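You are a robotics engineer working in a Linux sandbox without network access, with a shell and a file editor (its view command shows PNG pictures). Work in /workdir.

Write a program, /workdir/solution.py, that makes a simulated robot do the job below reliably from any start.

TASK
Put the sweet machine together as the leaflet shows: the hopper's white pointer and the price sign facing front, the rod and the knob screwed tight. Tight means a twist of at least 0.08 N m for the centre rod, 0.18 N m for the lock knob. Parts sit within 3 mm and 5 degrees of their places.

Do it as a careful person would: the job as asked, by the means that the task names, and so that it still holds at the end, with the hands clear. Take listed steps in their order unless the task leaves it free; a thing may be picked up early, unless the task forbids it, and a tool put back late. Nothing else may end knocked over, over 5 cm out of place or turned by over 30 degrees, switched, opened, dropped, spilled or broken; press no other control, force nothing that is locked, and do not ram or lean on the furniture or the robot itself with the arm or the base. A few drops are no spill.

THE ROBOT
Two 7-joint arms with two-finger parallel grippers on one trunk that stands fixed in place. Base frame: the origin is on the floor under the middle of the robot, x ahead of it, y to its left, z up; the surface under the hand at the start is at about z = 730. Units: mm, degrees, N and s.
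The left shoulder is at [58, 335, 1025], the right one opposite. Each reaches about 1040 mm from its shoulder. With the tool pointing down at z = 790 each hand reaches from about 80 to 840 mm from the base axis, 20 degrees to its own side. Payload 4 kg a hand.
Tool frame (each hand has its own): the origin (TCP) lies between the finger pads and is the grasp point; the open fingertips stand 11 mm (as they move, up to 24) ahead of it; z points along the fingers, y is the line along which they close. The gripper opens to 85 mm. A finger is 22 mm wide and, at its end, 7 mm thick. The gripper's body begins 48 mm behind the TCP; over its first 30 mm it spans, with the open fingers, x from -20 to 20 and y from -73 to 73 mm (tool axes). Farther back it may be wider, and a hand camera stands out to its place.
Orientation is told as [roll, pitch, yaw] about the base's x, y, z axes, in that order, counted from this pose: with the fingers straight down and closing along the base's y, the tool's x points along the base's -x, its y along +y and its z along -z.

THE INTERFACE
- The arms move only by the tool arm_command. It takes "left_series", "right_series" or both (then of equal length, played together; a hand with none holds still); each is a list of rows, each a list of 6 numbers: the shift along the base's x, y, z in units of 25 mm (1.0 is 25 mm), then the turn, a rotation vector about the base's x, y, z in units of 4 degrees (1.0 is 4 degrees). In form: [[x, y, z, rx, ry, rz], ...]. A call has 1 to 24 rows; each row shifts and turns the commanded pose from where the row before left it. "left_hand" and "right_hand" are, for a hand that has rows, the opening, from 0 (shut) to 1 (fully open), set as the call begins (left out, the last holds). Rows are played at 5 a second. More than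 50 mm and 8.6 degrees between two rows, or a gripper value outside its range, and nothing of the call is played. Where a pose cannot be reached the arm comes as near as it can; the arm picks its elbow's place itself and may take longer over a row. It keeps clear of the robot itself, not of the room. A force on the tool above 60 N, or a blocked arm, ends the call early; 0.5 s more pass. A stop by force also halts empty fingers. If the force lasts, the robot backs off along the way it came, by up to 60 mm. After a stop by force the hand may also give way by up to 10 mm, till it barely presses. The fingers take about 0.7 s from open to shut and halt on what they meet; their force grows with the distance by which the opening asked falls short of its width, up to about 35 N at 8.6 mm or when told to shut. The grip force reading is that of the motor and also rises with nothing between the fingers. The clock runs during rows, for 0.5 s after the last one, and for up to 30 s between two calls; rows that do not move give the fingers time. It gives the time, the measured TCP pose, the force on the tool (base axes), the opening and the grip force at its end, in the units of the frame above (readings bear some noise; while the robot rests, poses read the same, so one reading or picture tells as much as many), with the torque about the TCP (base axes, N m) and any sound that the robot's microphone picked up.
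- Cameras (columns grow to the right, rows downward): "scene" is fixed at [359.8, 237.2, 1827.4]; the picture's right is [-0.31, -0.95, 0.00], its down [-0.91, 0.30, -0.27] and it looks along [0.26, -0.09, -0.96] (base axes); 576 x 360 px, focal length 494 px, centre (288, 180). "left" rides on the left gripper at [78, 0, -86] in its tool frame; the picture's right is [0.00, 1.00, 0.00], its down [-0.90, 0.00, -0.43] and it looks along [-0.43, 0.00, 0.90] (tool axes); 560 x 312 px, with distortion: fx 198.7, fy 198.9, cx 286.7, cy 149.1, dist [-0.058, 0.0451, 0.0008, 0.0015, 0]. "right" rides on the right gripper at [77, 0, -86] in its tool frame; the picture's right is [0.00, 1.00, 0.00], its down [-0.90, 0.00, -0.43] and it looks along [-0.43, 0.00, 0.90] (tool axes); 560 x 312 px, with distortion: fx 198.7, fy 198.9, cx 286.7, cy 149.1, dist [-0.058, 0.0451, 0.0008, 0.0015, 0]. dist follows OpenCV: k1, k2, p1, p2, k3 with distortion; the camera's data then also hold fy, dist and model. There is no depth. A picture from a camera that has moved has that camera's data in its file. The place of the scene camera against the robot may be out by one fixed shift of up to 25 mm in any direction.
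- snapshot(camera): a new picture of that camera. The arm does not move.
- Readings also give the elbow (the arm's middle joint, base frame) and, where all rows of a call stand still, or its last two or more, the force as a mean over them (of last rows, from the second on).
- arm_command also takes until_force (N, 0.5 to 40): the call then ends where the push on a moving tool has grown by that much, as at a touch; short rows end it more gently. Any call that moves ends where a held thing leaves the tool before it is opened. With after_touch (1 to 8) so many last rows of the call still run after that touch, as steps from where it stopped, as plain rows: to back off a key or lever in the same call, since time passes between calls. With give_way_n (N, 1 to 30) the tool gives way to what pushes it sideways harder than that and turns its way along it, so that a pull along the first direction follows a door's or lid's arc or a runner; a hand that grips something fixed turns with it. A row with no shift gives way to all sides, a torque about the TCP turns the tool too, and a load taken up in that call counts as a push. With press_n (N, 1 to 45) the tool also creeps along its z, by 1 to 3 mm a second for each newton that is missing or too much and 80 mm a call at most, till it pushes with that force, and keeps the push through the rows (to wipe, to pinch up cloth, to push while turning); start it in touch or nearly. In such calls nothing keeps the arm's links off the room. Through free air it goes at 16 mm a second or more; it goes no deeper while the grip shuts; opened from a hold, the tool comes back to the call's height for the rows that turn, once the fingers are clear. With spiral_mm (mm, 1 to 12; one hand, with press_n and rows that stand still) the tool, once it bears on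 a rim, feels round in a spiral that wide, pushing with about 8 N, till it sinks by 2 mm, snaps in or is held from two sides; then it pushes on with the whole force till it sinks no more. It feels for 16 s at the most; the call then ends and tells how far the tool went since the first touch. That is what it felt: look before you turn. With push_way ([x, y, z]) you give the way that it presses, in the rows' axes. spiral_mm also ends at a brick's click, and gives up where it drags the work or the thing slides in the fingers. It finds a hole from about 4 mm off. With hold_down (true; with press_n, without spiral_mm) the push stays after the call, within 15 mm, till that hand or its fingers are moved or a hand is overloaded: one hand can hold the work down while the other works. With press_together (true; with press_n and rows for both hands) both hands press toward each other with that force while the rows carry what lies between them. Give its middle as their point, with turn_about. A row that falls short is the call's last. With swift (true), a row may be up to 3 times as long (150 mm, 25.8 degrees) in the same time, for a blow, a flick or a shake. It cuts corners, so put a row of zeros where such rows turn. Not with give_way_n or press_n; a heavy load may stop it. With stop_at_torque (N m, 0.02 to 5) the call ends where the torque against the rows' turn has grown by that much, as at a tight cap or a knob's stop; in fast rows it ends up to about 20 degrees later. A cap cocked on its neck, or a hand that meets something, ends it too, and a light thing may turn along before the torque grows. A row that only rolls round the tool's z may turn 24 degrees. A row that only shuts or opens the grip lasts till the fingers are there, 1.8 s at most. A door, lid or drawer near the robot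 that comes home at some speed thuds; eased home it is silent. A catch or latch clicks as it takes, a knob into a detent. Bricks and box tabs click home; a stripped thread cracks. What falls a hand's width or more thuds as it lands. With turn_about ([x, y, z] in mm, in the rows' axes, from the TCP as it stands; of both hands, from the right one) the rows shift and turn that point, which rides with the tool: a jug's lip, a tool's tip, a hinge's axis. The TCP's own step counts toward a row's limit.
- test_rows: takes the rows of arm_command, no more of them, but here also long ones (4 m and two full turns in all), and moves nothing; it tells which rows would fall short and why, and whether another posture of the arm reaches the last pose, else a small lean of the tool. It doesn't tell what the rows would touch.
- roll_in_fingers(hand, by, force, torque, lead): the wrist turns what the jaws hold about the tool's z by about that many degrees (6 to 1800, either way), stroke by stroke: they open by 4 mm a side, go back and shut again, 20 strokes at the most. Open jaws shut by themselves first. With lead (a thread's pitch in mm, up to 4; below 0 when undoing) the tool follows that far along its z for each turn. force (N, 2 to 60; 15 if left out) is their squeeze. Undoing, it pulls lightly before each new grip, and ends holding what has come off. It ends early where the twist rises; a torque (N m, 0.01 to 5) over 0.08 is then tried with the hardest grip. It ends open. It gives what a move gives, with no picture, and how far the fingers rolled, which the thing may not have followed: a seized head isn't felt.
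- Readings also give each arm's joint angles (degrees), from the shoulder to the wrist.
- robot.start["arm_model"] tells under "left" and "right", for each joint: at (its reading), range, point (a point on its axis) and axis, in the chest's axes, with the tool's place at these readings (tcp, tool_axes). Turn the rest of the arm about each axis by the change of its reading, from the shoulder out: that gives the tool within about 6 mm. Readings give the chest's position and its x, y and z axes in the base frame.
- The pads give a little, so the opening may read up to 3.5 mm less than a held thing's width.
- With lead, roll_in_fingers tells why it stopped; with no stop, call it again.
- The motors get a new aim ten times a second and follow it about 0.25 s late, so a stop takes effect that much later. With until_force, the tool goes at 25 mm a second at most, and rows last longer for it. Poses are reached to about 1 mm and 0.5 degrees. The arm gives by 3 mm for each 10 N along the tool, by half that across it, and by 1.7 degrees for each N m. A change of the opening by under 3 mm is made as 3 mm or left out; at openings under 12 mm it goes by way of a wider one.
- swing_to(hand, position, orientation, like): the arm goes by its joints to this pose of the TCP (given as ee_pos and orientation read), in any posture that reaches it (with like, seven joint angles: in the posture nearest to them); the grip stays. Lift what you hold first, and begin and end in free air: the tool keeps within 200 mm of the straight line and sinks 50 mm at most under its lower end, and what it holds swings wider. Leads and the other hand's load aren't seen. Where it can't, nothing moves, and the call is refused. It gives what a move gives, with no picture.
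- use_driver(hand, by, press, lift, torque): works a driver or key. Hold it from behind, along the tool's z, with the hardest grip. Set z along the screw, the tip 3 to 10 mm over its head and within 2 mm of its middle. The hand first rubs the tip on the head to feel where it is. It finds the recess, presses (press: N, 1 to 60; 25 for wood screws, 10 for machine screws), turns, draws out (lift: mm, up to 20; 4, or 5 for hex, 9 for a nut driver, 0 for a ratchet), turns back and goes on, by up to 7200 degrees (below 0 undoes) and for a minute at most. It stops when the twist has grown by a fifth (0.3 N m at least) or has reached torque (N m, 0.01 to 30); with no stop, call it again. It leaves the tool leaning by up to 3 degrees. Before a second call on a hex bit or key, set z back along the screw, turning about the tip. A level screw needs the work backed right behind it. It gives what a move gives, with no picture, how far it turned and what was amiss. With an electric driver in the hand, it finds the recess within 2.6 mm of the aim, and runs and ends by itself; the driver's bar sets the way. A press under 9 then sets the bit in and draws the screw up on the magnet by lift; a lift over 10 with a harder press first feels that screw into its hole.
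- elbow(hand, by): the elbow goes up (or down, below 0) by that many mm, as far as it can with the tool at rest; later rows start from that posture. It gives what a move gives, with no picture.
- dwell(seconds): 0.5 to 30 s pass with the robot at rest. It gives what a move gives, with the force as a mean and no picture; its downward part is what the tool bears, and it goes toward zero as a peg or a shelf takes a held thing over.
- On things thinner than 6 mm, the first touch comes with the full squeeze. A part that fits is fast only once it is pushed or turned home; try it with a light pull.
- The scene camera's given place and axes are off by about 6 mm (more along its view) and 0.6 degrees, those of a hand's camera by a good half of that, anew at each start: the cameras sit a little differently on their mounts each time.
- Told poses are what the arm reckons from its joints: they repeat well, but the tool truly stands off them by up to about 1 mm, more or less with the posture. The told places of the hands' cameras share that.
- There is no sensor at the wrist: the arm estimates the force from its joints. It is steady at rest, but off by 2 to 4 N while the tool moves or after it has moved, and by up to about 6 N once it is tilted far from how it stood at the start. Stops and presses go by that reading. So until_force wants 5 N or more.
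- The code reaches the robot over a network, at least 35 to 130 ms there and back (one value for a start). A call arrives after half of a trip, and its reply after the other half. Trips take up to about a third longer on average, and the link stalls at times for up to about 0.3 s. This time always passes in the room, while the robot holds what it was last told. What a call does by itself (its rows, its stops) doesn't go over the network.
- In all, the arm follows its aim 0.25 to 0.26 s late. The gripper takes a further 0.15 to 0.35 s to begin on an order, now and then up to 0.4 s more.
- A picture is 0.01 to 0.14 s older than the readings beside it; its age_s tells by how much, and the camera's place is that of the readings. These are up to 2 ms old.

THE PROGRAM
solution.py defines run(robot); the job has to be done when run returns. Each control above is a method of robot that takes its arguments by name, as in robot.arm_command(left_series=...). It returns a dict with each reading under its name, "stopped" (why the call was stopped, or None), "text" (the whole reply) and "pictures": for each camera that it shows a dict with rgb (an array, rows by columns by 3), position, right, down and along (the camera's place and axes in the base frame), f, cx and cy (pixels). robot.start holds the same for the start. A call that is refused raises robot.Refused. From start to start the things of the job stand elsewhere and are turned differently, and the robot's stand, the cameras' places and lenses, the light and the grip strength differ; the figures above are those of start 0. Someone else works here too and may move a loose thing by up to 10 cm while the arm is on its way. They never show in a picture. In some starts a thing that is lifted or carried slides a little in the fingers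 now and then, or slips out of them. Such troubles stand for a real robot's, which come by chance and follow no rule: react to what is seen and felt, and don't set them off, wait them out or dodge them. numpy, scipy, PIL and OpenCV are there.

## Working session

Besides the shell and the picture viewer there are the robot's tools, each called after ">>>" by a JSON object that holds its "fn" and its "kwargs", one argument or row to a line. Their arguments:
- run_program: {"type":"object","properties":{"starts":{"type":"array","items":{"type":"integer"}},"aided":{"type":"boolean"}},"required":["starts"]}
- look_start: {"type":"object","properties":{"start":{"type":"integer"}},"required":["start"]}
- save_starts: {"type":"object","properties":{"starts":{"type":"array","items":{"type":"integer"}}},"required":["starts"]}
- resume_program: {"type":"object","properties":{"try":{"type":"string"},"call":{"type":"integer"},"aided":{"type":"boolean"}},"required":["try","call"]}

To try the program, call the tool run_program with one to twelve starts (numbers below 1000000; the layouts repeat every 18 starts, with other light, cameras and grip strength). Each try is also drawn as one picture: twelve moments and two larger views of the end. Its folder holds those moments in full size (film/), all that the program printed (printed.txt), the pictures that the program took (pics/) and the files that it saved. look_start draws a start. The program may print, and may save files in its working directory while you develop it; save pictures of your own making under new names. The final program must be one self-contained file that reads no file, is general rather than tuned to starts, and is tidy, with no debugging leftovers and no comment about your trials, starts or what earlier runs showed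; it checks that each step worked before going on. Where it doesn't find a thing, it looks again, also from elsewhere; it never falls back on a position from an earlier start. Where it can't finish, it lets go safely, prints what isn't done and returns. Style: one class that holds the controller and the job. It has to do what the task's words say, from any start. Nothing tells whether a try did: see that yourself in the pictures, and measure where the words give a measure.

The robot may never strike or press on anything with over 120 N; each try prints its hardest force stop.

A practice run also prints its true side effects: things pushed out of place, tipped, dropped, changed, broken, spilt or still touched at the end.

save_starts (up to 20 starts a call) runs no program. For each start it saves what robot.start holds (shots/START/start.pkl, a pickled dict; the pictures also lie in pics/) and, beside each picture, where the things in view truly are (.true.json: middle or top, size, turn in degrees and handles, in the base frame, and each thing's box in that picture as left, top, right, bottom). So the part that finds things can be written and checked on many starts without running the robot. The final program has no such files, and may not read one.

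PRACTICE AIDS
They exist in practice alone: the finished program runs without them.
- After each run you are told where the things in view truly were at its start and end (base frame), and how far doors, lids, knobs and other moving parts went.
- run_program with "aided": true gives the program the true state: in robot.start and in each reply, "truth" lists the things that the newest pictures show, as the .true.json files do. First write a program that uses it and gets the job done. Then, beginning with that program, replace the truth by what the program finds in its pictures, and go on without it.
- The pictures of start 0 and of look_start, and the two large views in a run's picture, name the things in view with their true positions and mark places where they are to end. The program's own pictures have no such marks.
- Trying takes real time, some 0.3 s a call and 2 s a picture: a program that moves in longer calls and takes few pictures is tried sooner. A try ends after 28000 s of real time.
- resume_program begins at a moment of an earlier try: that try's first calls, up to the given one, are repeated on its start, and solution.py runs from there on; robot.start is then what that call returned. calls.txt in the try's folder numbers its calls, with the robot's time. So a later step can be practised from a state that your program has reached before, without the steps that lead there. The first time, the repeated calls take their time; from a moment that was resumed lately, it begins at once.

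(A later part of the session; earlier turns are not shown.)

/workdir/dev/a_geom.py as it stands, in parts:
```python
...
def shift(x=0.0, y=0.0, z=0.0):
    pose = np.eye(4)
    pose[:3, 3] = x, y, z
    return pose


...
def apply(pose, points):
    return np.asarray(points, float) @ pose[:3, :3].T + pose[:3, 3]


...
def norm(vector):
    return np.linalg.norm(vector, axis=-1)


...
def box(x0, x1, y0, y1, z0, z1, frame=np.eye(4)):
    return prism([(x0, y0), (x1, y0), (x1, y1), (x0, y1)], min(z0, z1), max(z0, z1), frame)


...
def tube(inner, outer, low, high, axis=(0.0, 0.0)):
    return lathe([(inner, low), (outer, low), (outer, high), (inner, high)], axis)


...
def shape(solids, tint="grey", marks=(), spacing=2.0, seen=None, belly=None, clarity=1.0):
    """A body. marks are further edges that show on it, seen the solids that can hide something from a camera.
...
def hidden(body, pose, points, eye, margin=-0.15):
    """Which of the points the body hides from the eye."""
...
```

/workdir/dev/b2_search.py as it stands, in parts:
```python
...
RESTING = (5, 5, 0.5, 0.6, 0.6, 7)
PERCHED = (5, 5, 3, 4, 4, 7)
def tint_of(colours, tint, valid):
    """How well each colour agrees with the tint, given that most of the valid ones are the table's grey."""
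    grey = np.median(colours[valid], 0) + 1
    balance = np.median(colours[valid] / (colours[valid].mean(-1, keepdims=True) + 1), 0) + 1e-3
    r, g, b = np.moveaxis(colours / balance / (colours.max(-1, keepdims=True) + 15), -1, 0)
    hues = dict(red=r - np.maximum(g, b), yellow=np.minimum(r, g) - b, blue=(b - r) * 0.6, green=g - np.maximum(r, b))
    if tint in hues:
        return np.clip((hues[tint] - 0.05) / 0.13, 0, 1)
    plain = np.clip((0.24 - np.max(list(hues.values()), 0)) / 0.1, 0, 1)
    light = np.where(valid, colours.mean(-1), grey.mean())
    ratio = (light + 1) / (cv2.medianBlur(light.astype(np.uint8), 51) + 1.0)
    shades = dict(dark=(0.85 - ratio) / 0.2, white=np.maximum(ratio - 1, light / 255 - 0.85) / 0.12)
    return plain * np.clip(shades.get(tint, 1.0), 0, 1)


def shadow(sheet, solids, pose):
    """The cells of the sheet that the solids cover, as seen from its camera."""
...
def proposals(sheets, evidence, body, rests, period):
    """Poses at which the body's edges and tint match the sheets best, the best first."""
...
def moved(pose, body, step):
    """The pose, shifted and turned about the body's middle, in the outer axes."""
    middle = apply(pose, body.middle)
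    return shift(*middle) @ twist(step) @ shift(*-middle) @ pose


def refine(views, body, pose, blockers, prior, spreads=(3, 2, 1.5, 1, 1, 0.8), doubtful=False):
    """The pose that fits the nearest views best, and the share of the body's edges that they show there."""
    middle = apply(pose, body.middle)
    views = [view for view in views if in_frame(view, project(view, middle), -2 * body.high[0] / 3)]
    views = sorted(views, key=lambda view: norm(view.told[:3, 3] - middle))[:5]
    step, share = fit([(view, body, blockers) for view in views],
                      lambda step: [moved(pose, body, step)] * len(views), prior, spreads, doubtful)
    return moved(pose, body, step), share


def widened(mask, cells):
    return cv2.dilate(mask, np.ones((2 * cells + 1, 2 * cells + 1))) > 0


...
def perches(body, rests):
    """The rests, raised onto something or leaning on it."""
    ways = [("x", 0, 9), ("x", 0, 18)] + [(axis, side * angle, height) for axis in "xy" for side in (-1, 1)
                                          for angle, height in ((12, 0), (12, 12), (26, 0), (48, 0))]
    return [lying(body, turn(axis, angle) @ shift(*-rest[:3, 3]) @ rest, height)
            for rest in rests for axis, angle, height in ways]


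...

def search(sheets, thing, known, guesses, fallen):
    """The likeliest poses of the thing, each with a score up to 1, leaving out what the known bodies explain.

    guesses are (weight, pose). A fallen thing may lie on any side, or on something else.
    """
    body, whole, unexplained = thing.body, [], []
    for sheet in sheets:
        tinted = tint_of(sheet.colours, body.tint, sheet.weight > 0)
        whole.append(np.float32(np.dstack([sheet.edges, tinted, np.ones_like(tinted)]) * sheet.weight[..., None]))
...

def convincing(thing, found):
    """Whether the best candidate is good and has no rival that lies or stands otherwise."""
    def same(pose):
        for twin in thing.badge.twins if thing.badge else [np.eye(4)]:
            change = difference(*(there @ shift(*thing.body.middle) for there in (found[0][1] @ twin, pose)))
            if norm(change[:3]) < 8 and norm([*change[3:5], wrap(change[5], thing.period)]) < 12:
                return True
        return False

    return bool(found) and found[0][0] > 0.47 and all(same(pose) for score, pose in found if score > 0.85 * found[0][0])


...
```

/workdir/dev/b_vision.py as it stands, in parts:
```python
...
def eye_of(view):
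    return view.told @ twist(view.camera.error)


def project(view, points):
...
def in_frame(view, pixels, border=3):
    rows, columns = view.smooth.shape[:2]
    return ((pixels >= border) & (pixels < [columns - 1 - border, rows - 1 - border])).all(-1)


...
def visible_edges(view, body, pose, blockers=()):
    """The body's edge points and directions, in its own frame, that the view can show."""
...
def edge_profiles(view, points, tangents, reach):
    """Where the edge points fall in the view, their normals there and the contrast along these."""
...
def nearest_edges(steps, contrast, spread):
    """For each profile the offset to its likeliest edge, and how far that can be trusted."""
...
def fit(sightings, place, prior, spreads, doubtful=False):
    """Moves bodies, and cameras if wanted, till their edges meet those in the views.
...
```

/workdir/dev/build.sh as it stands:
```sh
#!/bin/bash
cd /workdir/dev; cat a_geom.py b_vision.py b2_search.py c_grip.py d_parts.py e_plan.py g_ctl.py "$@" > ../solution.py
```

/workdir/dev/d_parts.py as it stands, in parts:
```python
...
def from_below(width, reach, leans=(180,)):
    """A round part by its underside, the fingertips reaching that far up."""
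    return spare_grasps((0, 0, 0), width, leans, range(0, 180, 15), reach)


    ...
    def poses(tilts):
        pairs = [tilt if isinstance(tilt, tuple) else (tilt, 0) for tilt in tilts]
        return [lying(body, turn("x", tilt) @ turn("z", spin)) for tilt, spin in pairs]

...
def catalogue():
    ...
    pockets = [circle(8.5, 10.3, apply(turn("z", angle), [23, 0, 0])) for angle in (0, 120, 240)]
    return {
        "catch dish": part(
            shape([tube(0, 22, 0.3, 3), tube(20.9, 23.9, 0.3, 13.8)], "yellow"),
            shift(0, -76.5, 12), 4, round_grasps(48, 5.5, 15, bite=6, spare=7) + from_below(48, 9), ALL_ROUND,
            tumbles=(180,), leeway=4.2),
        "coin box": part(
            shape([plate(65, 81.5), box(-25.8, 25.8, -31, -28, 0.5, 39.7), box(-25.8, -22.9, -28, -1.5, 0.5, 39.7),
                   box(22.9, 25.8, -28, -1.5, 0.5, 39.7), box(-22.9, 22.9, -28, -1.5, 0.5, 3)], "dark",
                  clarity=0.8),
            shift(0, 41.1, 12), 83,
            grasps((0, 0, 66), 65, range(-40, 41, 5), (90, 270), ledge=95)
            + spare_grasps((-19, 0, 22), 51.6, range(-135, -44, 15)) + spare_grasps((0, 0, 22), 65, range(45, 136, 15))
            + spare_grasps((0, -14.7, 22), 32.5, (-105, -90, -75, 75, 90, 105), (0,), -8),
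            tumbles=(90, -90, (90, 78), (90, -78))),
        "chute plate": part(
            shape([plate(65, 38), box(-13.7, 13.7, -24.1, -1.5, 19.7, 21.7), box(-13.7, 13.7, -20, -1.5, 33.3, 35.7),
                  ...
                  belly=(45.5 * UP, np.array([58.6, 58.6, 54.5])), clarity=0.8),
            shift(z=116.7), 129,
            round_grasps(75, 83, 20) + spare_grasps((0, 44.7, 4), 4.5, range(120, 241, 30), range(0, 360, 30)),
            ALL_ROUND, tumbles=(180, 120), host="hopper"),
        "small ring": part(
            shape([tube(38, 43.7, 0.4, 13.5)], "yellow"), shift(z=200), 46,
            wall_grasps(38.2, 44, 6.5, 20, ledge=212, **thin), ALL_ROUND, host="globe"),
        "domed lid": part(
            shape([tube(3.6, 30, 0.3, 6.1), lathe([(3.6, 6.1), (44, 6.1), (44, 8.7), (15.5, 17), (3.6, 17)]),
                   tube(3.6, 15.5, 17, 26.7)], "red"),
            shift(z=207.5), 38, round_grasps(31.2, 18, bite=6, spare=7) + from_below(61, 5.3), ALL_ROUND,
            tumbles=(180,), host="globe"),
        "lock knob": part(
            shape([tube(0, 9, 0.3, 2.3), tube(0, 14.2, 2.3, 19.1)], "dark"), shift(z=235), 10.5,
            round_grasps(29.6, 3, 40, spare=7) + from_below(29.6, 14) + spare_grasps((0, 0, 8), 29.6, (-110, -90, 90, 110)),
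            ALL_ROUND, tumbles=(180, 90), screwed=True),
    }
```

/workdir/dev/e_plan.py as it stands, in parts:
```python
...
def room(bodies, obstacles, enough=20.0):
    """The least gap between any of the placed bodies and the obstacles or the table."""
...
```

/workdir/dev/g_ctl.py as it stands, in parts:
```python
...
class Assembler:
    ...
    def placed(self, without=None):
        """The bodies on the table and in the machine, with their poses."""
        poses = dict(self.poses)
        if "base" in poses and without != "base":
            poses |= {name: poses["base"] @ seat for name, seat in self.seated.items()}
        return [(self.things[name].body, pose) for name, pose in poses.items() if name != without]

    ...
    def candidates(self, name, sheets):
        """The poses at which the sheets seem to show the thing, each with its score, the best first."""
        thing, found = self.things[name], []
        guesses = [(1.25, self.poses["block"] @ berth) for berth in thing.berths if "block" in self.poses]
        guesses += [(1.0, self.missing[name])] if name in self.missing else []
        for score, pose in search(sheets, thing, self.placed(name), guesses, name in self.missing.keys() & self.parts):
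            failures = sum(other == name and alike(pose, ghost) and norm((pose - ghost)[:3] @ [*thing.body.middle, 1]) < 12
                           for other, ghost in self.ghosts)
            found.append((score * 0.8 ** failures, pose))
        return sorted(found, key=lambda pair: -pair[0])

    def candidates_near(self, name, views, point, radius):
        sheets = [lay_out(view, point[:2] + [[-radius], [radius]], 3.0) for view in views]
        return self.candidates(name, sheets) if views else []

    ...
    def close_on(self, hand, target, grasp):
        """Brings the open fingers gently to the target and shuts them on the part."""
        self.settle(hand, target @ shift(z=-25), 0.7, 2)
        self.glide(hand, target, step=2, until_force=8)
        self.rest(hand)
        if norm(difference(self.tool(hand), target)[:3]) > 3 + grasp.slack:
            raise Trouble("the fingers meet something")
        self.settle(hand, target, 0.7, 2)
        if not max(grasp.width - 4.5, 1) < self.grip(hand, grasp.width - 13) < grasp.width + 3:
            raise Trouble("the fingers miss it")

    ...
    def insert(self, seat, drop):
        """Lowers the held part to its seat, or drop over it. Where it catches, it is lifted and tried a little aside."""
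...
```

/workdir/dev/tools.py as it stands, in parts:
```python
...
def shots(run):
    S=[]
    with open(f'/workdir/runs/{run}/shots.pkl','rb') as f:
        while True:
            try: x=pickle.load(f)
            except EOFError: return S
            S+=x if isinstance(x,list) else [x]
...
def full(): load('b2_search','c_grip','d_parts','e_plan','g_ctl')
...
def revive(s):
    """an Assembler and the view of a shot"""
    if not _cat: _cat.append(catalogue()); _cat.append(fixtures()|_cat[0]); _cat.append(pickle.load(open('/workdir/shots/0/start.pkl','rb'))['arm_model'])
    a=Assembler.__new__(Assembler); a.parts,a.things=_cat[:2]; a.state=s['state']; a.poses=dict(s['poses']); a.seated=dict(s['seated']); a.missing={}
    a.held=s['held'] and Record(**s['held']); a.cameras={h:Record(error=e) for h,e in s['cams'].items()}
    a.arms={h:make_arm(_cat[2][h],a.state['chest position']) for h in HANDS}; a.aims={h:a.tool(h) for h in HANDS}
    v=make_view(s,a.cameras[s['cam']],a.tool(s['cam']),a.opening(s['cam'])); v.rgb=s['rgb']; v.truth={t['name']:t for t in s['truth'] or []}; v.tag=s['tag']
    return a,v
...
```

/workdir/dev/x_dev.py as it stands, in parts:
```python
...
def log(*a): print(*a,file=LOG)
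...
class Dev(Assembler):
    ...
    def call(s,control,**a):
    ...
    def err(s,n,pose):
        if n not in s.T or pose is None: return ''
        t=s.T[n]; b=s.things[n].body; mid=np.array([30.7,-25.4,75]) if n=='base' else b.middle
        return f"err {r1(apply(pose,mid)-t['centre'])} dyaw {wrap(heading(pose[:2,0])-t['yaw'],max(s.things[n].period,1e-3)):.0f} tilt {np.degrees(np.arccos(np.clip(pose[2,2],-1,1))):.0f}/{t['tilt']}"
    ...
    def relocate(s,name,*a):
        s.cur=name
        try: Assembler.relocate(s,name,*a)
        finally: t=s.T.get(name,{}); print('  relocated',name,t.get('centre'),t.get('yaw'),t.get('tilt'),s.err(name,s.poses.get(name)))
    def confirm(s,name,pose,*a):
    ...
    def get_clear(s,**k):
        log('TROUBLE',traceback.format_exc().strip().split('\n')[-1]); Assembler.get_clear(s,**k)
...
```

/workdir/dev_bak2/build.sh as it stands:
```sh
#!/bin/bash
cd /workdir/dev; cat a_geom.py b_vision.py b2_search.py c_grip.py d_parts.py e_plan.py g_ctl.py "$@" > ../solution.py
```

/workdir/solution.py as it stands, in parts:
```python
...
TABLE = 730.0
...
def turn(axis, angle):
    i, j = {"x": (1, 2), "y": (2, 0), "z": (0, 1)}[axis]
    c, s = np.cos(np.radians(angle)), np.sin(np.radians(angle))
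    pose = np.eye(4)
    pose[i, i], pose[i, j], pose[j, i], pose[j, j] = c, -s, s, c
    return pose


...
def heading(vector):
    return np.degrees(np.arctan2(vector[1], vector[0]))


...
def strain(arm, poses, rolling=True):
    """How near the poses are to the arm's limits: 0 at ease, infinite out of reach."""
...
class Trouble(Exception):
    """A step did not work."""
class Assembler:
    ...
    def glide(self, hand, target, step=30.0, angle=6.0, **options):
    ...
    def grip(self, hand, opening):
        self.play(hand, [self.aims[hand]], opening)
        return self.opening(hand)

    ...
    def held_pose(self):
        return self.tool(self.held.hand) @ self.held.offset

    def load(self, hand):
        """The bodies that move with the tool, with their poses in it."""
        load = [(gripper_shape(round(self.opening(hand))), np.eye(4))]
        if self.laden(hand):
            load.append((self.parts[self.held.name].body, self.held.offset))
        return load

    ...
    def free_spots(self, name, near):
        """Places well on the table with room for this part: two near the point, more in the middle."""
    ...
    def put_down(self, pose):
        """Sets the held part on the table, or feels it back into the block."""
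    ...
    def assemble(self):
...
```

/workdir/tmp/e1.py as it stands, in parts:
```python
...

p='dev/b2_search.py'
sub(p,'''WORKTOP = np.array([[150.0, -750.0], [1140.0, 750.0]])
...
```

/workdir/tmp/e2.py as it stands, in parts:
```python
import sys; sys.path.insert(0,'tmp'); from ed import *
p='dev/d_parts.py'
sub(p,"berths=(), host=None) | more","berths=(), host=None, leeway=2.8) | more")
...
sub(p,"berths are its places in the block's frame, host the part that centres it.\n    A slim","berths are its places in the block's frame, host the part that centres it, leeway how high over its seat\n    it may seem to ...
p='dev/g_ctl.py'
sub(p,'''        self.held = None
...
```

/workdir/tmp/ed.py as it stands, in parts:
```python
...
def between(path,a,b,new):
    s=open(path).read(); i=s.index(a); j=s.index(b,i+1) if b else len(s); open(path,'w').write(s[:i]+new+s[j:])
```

View /workdir/tmp/m.png

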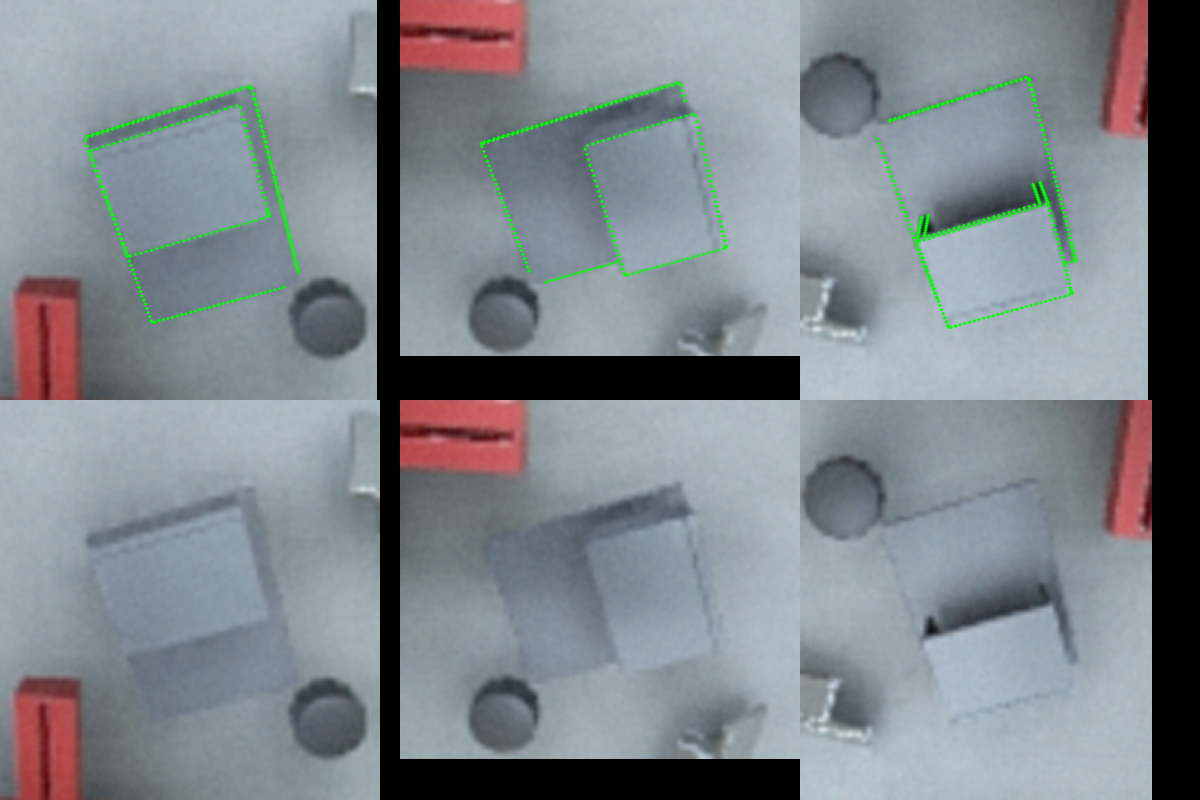

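```bash
cd /workdir && export OMP_NUM_THREADS=1; python - <<'EOF'
import sys; sys.path.insert(0,'tmp'); from ed import *
f='dev/d_parts.py'
sub(f,'shape([tube(3.6, 30, 0.3, 6.1),','shape([tube(3.6, 31.8, 0.3, 6.1),')
sub(f,'from_below(61, 5.3)','from_below(64, 5.3)')
sub(f,'''box(-22.9, 22.9, -28, -1.5, 0.5, 3)], "dark",''','''box(-22.9, 22.9, -28, -1.5, 0.5, 3)], "shady",''')
f='dev/b2_search.py'
sub(f,'''    shades = dict(dark=(0.85 - ratio) / 0.2, white=np.maximum(ratio - 1, light / 255 - 0.85) / 0.12)
''','''    shades = dict(dark=(0.85 - ratio) / 0.2, shady=(0.85 - ratio) / 0.2,
                  white=np.maximum(ratio - 1, light / 255 - 0.85) / 0.12)
''')
sub(f,'''    """How well each colour agrees with the tint, given that most of the valid ones are the table's grey."""''',
'''    """How well each colour agrees with the tint, given that most of the valid ones are the table's grey.

    A shady thing is grey, but looks dark as long as it stands.
    """''')
between(f,'def search(','def convincing','''def showing_through(views, body, pose, known):
    """The share of the known bodies' edges that show although the body would hide them at this pose."""
    met, count = 0.0, 25
    for (other, where), view in itertools.product(known, views):
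        if room([(body, shift(z=30) @ pose), (body, shift(z=15) @ pose)], [(other, where)], 35.0) < 35:
            points, tangents = visible_edges(view, other, where)
            behind = hidden(body, pose, apply(where, points), eye_of(view)[:3, 3])
            if behind.any():
                _, _, steps, contrast, _ = edge_profiles(
                    view, apply(where, points[behind]), tangents[behind] @ where[:3, :3].T, 3)
                met, count = met + nearest_edges(steps, contrast, 1.0)[1].sum(), count + behind.sum()
    return met / count


def search(sheets, thing, known, guesses, lost):
    """The likeliest poses of the thing, each with a score up to 1, leaving out what the known bodies explain.

    guesses are (weight, pose). A thing that was lost at a point may lie on any side, and near there on something else.
    """
    body, views, whole, unexplained = thing.body, [sheet.view for sheet in sheets], [], []
    for sheet in sheets:
        tinted = tint_of(sheet.colours, "grey" if lost is not None and body.tint == "shady" else body.tint, sheet.weight > 0)
        whole.append(np.float32(np.dstack([sheet.edges, tinted, np.ones_like(tinted)]) * sheet.weight[..., None]))
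        covered = sum(shadow(sheet, other.solids, pose) for other, pose in known) + np.zeros_like(tinted)
        unexplained.append(whole[-1] * ~widened(covered, 1)[..., None])

    def rated(weight, guess, evidence, prior):
        pose, share = refine(views, body, guess, known, prior, doubtful=True)
        within, around, area = np.zeros(4), np.zeros(2), 1
        for sheet, image, rest in zip(sheets, evidence, unexplained):
            mask = shadow(sheet, body.solids, pose)
            band = rest[..., 3] * (widened(mask, int(20 / sheet.cell)) & ~widened(mask, 2))
            within += image[mask > 0].sum(0)
            area = max(area, mask.sum())
            around += (band * sheet.clutter).sum(), band.sum()
        plain = np.clip(1.15 - 2.5 * around[0] / (around[1] + 1), 0.4, 1)
        shown = min(0.4 + 0.5 * within[3] / area, 1)
        tinted = 0.2 + 0.8 * within[2] / (within[3] + 1)
        solid = 1.0 if room([(body, pose)], known, 0.0) > -3 else 0.5
        score = weight * share / body.clarity * plain * shown * tinted * solid
        if lost is not None and score > 0.2:
            score *= np.clip(1.3 - 1.3 * showing_through(nearest_views(views, body, pose), body, pose, known), 0.4, 1)
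        if prior is PERCHED:
            score *= np.exp(-(norm((apply(pose, body.middle) - lost)[:2]) / 300) ** 4)
        return score, pose

    def tried(weight, rests, evidence, prior):
        return [rated(weight, guess, evidence, prior) for guess in proposals(sheets, evidence, body, rests, thing.period)]

    found = [rated(weight, guess, whole, RESTING) for weight, guess in guesses]
    found += tried(1.0, thing.rests, unexplained, RESTING)
    if lost is not None:
        found += tried(0.95, thing.tumbles, unexplained, RESTING)
        if max(score for score, _ in found) < 0.55 and np.max(sheets[0].size) < 200:
            found += tried(0.88, perches(body, thing.rests + thing.tumbles), whole, PERCHED)
    return found


''')
between(f,'def refine(','def widened','''def nearest_views(views, body, pose):
    middle = apply(pose, body.middle)
    views = [view for view in views if in_frame(view, project(view, middle), -2 * body.high[0] / 3)]
    return sorted(views, key=lambda view: norm(view.told[:3, 3] - middle))[:5]


def refine(views, body, pose, blockers, prior, spreads=(3, 2, 1.5, 1, 1, 0.8), doubtful=False):
    """The pose that fits the nearest views best, and the share of the body's edges that they show there."""
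    views = nearest_views(views, body, pose)
    step, share = fit([(view, body, blockers) for view in views],
                      lambda step: [moved(pose, body, step)] * len(views), prior, spreads, doubtful)
    return moved(pose, body, step), share


''')
f='dev/g_ctl.py'
sub(f,'''        for score, pose in search(sheets, thing, self.placed(name), guesses, name in self.missing.keys() & self.parts):
''','''        lost = apply(self.missing[name], thing.body.middle) if name in self.missing.keys() & self.parts else None
        for score, pose in search(sheets, thing, self.placed(name), guesses, lost):
''')
sub(f,"< grasp.width + 3:","< grasp.width + 4:")
EOF
cat > tmp/t.py <<'EOF'
import sys,time; sys.path.insert(0,'dev'); import tools; tools.full(); from tools import *
S=shots('019_start3')
_st=tools.showing_through
def st(*a):
    r=_st(*a); print('   st',round(r,2),np.int32(apply(a[2],a[1].middle))) if r>0 else 0; return r
tools.showing_through=st
for idx,pt,lost in (((38,39,40),(652,-246,746.),(652,-246)),((41,42,43),(612,-184,746.),(652,-246)),((57,58,59),(690,420,750.),(700,400))):
    R=[revive(S[i]) for i in idx]; a=R[0][0]; a.ghosts=[]; V=[v for _,v in R]
    n='coin box'; a.poses.pop(n,None); a.missing={n:shift(*lost,730)}; t0=time.time()
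    F=a.candidates_near(n,V,np.array(pt),160); print(idx,time.time()-t0)
    for sc,p in F[:4]: print(round(sc,2),apply(p,a.things[n].body.middle),p[2,:3])
EOF
python tmp/t.py
```

```text
   st 0.01 [ 620 -209  770]
   st 0.65 [ 658 -194  770]
   st 0.01 [ 619 -199  770]
   st 0.02 [ 630 -197  770]
   st 0.44 [ 612 -158  770]
   st 0.2 [ 616 -194  770]
   st 0.62 [ 671 -192  770]
   st 0.39 [ 622 -245  770]
   st 0.65 [ 730 -129  770]
   st 0.37 [ 566 -160  770]
   st 0.05 [ 612 -184  746]
   st 0.21 [ 612 -185  746]
   st 0.25 [ 619 -182  746]
   st 0.27 [ 615 -183  746]
   st 0.02 [ 621 -193  746]
   st 0.36 [ 605 -219  746]
   st 0.27 [ 606 -220  746]
   st 0.12 [ 609 -173  746]
(38, 39, 40) 5.296755790710449
0.84 [ 612.46 -184.98  746.34] [-0. -1.  0.]
0.63 [ 612.95 -185.85  746.5 ] [ 0.   -1.   -0.01]
0.51 [ 619.   -182.83  746.45] [ 0.  1. -0.]
0.5 [ 624.3  -224.52  746.42] [-0. -1.  0.]
   st 0.72 [ 656 -283  770]
   st 0.17 [ 620 -207  770]
   st 0.15 [ 618 -202  770]
   st 0.42 [ 493 -190  770]
   st 0.27 [ 613 -170  770]
   st 0.43 [ 572 -210  770]
   st 0.08 [ 612 -184  746]
   st 0.68 [ 627 -285  758]
   st 0.21 [ 612 -186  746]
   st 0.68 [ 628 -285  758]
   st 0.71 [ 613 -285  758]
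   st 0.28 [ 616 -179  746]
   st 0.14 [ 608 -220  746]
   st 0.25 [ 616 -180  746]
(41, 42, 43) 3.9268102645874023
0.8 [ 612.26 -184.98  746.55] [-0.01 -1.   -0.  ]
0.62 [ 612.35 -186.01  746.63] [-0.   -1.   -0.01]
0.53 [ 624.08 -224.26  746.32] [ 0.01 -1.    0.  ]
0.42 [ 616.77 -180.85  746.45] [0.01 1.   0.01]
   st 0.69 [699 384 770]
   st 0.63 [575 427 770]
   st 0.68 [601 303 770]
   st 0.61 [578 419 770]
   st 0.65 [574 414 770]
   st 0.7 [593 436 770]
   st 0.63 [602 443 770]
   st 0.71 [590 438 746]
   st 0.68 [589 427 746]
   st 0.71 [585 443 746]
   st 0.71 [589 434 746]
   st 0.68 [588 414 746]
   st 0.69 [582 417 746]
   st 0.64 [699 427 751]
   st 0.64 [705 429 752]
   st 0.55 [706 425 744]
   st 0.66 [705 413 758]
   st 0.67 [710 420 767]
   st 0.79 [716 434 743]
   st 0.62 [700 402 750]
   st 0.62 [708 409 772]
(57, 58, 59) 13.665328979492188
0.23 [690.36 515.75 746.6 ] [-0.  1.  0.]
0.22 [700.37 402.07 750.63] [-0.19 -0.98 -0.  ]
0.21 [690.98 515.44 746.49] [-0.  1. -0.]
0.19 [706.83 425.71 744.82] [ 0.    0.97 -0.26]
```

```bash
cd /workdir && export OMP_NUM_THREADS=1; python - <<'EOF'
import sys; sys.path.insert(0,'tmp'); from ed import *
sub('dev/b2_search.py',"if lost is not None and score > 0.2:","if score > 0.2:")
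EOF
cat > dev/x_drop.py <<'EOF'


class Dropper(Dev):
    def __init__(s,robot):
        Dev.__init__(s,robot); s.start_no=int(os.getcwd().split('start')[-1]); s.rng=np.random.default_rng(s.start_no); s.dropped=set(); s.broken=False
    def inject(s,name):
        if name in s.dropped or s.held.origin is None or (WHICH and not any(w in name for w in WHICH)): return
        s.dropped.add(name); h=s.held.hand; rng=s.rng
        for _ in range(30):
            up=rng.uniform(30,130); tilt=rng.uniform(*TILT); az=rng.uniform(0,360)
            t=shift(z=up)@s.aims[h]; t[:3,:3]=(turn('z',az)@turn('x',tilt)@turn('z',-az)@t)[:3,:3]
            if strain(s.arms[h],t)<3 and room([(b,t@o) for b,o in s.load(h)],s.placed(),10)>=10: break
        else: return
        s.glide(h,t,step=20); s.rest(h); log('INJECT',name,round(up),round(tilt))
        w=s.held.width; s.grip(h,w+15); s.call('dwell',seconds=1); s.grip(h,max(w-14,0))
        raise Trouble('DROP')
    def put_in(s,step):
        if not s.broken: return Dev.put_in(s,step)
        n=s.held.name; p=s.parts[n]; pose=shift(*s.free_spots(n,s.held_pose()[:2,3])[0],TABLE)@turn('z',heading(step.target[:2,0]))
        if p.slim: pose=shift(z=6)@pose
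        s.put_down(pose)
        if p.slim: s.poses.pop(n)
    def mount(s,name):
        if s.broken and WHICH and not any(w in name for w in WHICH): return
        try: Dev.mount(s,name)
        except LookupError as e:
            print('FAILED',e); s.broken=True; s.get_clear(keep=False); s.missing.pop(name,None)
    def recheck(s,name):
        if not s.broken: Dev.recheck(s,name)
WHICH=(); TILT=(0,45)
def run(robot):
    np.set_printoptions(suppress=True); cv2.setNumThreads(1)
    d=Dropper(robot); d.assemble(); print('pecks',{k[:7]:v for k,v in d.pecks.items() if v>2},'pics',d.npic,'cpu',round(time.process_time()))
EOF
python - <<'EOF'
import sys; sys.path.insert(0,'/workdir/tmp'); from ed import *
sub('/workdir/dev/x_dev.py',"print('  relocated',name,t.get('centre'),t.get('yaw'),t.get('tilt'),s.err(name,s.poses.get(name)))","print('  found',name,*np.int32(t.get('centre',[])),s.err(name,s.poses.get(name)))")
EOF
dev/build.sh x_dev.py x_drop.py && python -c "import ast;ast.parse(open('solution.py').read())"
```

```text
(no output)
```

>>> {"fn": "run_program", "kwargs": {
  "starts": [4,7],
  "aided": true
}}

```text
start 4: the program ran to its end; ended at 4405 s after 2440 calls; force stops 0; side effects: sm globe was dropped, not set down; sm chute was dropped, not set down; sm top ring was dropped, not set down; sm coin plate was dropped, not set down; sm rod was dropped, not set down; sm lid was dropped, not set down; picture: runs/020_start4/film.png
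truly, at the start (base frame, mm): sweet machine base middle [603.0, -96.0, 805.0], turned -94.0 degrees; coin box middle [439.0, -276.0, 770.0], turned -114.0 degrees; catch dish middle [526.0, -305.0, 737.0], turned -84.0 degrees; chute plate middle [460.0, -442.0, 743.0], turned 66.0 degrees; coin plate middle [444.0, -145.0, 739.0], turned -96.0 degrees; price sign middle [592.0, -426.0, 768.0], turned -56.0 degrees; hopper middle [609.0, 364.0, 750.0], turned 178.0 degrees; dosing wheel middle [789.0, -487.0, 741.0], turned 100.0 degrees; stirrer middle [437.0, 30.0, 738.0], turned -90.0 degrees; large ring middle [480.0, 317.0, 738.0], turned 92.0 degrees; globe middle [734.0, 138.0, 777.0], turned 75.0 degrees; small ring middle [448.0, 137.0, 737.0], turned -10.0 degrees; domed lid middle [640.0, -271.0, 743.0], turned -98.0 degrees; centre rod middle [636.0, -396.0, 789.0], turned -56.0 degrees; lock knob middle [421.0, -40.0, 740.0], turned 65.0 degrees; parts block middle [575.0, -437.0, 743.0], turned -56.0 degrees
truly, at the end (base frame, mm): 
n
  found globe 731 121 922 err [8.8, -121.3, -144.3] dyaw 0 tilt 180/80
globe: no free way for the right hand; trying again
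globe: no free way for the right hand; trying again
  found globe 752 -10 777 err [-0.5, 0.9, 0.6] dyaw 0 tilt 180/180
globe: no free way for the right hand; trying again
globe: no free way for the right hand; trying again
  found globe 732 122 920 err [23.6, -136.9, -142.4] dyaw 0 tilt 180/81
small ring: DROP; trying again
  found small ring 505 139 747 err [-0.4, 0.3, -1.2] dyaw -0 tilt 13/13
small ring: no free way for the right hand; trying again
small ring: no free way for the right hand; trying again
  found small ring 506 139 747 err [-0.5, 0.2, -1.2] dyaw -0 tilt 13/13
small ring: no free way for the right hand; trying again
small ring: no free way for the right hand; trying again
  found small ring 506 140 747 err [-0.7, 0.0, -1.2] dyaw 0 tilt 13/13
small ring: no free way for the right hand; trying again
small ring: no free way for the right hand; trying again
  found small ring 506 140 747 err [0.2, -0.2, -1.2] dyaw 0 tilt 13/13
small ring: no free way for the right hand; trying again
small ring: no free way for the right hand; trying again
  found small ring 507 140 747 err [-0.4, 0.2, -1.1] dyaw 0 tilt 13/13
small ring: no free way for the right hand; trying again
FAILED the small ring cannot be mounted
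domed lid: DROP; trying again
  found domed lid 633 -293 743 err [0.4, -0.3, 0.3] dyaw 0 tilt 0/0
lock knob: DROP; trying again
  found lock knob 421 -40 740 err [74.5, -53.3, -0.3] dyaw -0 tilt 0/0
lock knob: no free way for the right hand; trying again
lock knob: no free way for the right hand; trying again
  found lock knob 496 -92 740 err [-0.1, -1.1, -0.2] dyaw -0 tilt 0/180
lock knob: no free way for the right hand; trying again
lock knob: no free way for the right hand; trying again
  found lock knob 495 -93 770 err [0.9, 0.7, -30.2] dyaw -0 tilt 0/180
lock knob: no free way for the right hand; trying again
lock knob: no free way for the right hand; trying again
  found lock knob 497 -91 740 err [0.3, -1.0, -0.4] dyaw -0 tilt 0/180
lock knob: no free way for the right hand; trying again
lock knob: no free way for the right hand; trying again
  found lock knob 497 -91 770 err [0.7, -1.1, -30.3] dyaw -0 tilt 0/180
lock knob: no free way for the right hand; trying again
FAILED the lock knob cannot be mounted
The sweet machine is together.
pecks {'coin bo': 3, 'chute p': 3, 'small r': 5, 'lock kn': 5} pics 425 cpu 305

start 7: the program ran to its end; ended at 5225 s after 2897 calls; force stops 0; side effects: none; picture: runs/020_start7/film.png
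truly, at the start (base frame, mm): sweet machine base middle [573.0, -149.0, 805.0], turned -96.0 degrees; coin box middle [516.0, -355.0, 770.0], turned -4.0 degrees; catch dish middle [410.0, -291.0, 737.0], turned 176.0 degrees; chute plate middle [388.0, -579.0, 739.0], turned 45.0 degrees; coin plate middle [488.0, -582.0, 739.0], turned -55.0 degrees; price sign middle [499.0, -459.0, 768.0], turned -96.0 degrees; hopper middle [592.0, 295.0, 750.0], turned -127.0 degrees; dosing wheel middle [646.0, -515.0, 741.0], turned 156.0 degrees; stirrer middle [409.0, -22.0, 738.0], turned -130.0 degrees; large ring middle [431.0, 372.0, 738.0], turned -126.0 degrees; globe middle [609.0, 28.0, 777.0], turned -83.0 degrees; small ring middle [430.0, 134.0, 737.0], turned -74.0 degrees; domed lid middle [683.0, -346.0, 743.0], turned -72.0 degrees; centre rod middle [552.0, -465.0, 789.0], turned -96.0 degrees; lock knob middle [364.0, -114.0, 740.0], turned -136.0 degrees; parts block middle [480.0, -457.0, 743.0], turned -96.0 degrees
truly, at the end (base frame, mm): 
truly, parts that move: delivery box back bottom flap turns from 90 (shut) to 0 (open) degrees: 0 at the start, 0 to 0 on the way, 0 at the end; delivery box right top flap turns from 90 (shut) to 0 (open) degrees: -0 at the start, -0.1 to -0 on the way, -0.1 at the end; delivery box back top flap turns from 90 (shut) to 0 (open) degrees: 0 at the start, 0 to 0.5 on the way, 0.5 at the end; delivery box back wall turns from 90 (shut) to 0 (open) degrees: 178 at the start, 178 to 178 on the way, 178 at the end; delivery box right bottom flap turns from 90 (shut) to 0 (open) degrees: 0 at the start, 0 to 0 on the way, 0 at the end
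he fingers miss it; trying again
  found coin plate 526 -690 728 err [76.5, 1446.0, 9.7] dyaw 179 tilt 90/90
coin plate: it is not where it was; trying again
  found coin plate 526 -690 728 err [76.4, 1445.7, 9.2] dyaw 179 tilt 90/90
coin plate: the fingers miss it; trying again
  found coin plate 526 -690 728 err [78.3, 1474.8, 10.4] dyaw 177 tilt 90/90
coin plate: the fingers miss it; trying again
  found coin plate 526 -690 728 err [2.2, -0.8, 10.1] dyaw -1 tilt 90/90
coin plate: the fingers miss it; trying again
  found coin plate 526 -690 728 err [0.8, -0.5, 2.4] dyaw 180 tilt 88/90
coin plate: there is no way to go on with it; trying again
  found coin plate 526 -690 728 err [1.4, -0.5, 2.6] dyaw 180 tilt 94/90
coin plate: there is no way to go on with it; trying again
  found coin plate 526 -690 728 err [1.2, -0.5, 2.3] dyaw 180 tilt 94/90
coin plate: there is no way to go on with it; trying again
  found coin plate 526 -690 728 
FAILED the coin plate is not found
hopper: DROP; trying again
  found hopper 541 324 750 err [1.0, 0.8, 0.1] dyaw 0 tilt 0/0
dosing wheel: DROP; trying again
  found domed lid 619 -341 743 err [0.9, -0.4, 0.4] dyaw 0 tilt 0/0
  found dosing wheel 641 -529 741 err [0.8, -1.0, -0.0] dyaw -0 tilt 0/0
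stirrer: DROP; trying again
  found stirrer 411 -34 738 err [1.0, -0.1, -0.3] dyaw 0 tilt 0/0
large ring: DROP; trying again
  found large ring 451 438 738 err [0.9, 0.2, -0.7] dyaw 0 tilt 0/0
centre rod: DROP; trying again
  found centre rod 560 -547 739 err [0.2, 0.0, 0.6] dyaw -0 tilt 96/97
centre rod: there is no way to go on with it; trying again
  found centre rod 560 -547 739 err [0.2, 0.1, 0.7] dyaw -0 tilt 96/97
centre rod: there is no way to go on with it; trying again
  found centre rod 560 -547 739 err [0.1, -0.1, 0.8] dyaw -0 tilt 96/97
centre rod: there is no way to go on with it; trying again
  found centre rod 560 -547 739 err [-1.3, 16.0, -1.8] dyaw -0 tilt 90/97
globe: DROP; trying again
  found globe 609 29 777 err [1.2, -0.1, 0.5] dyaw -0 tilt 0/0
small ring: DROP; trying again
  found small ring 495 155 737 err [0.3, -0.6, -0.3] dyaw 0 tilt 0/0
domed lid: DROP; trying again
  found domed lid 621 -345 743 err [0.5, -0.3, 0.3] dyaw 0 tilt 0/0
lock knob: it is not where it was; trying again
  found lock knob 365 -57 740 err [0.4, 0.2, -0.4] dyaw -0 tilt 0/0
lock knob: DROP; trying again
  found lock knob 425 -134 740 err [0.6, -0.0, -0.1] dyaw 0 tilt 0/180
The sweet machine is together.
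pecks {} pics 685 cpu 735
```

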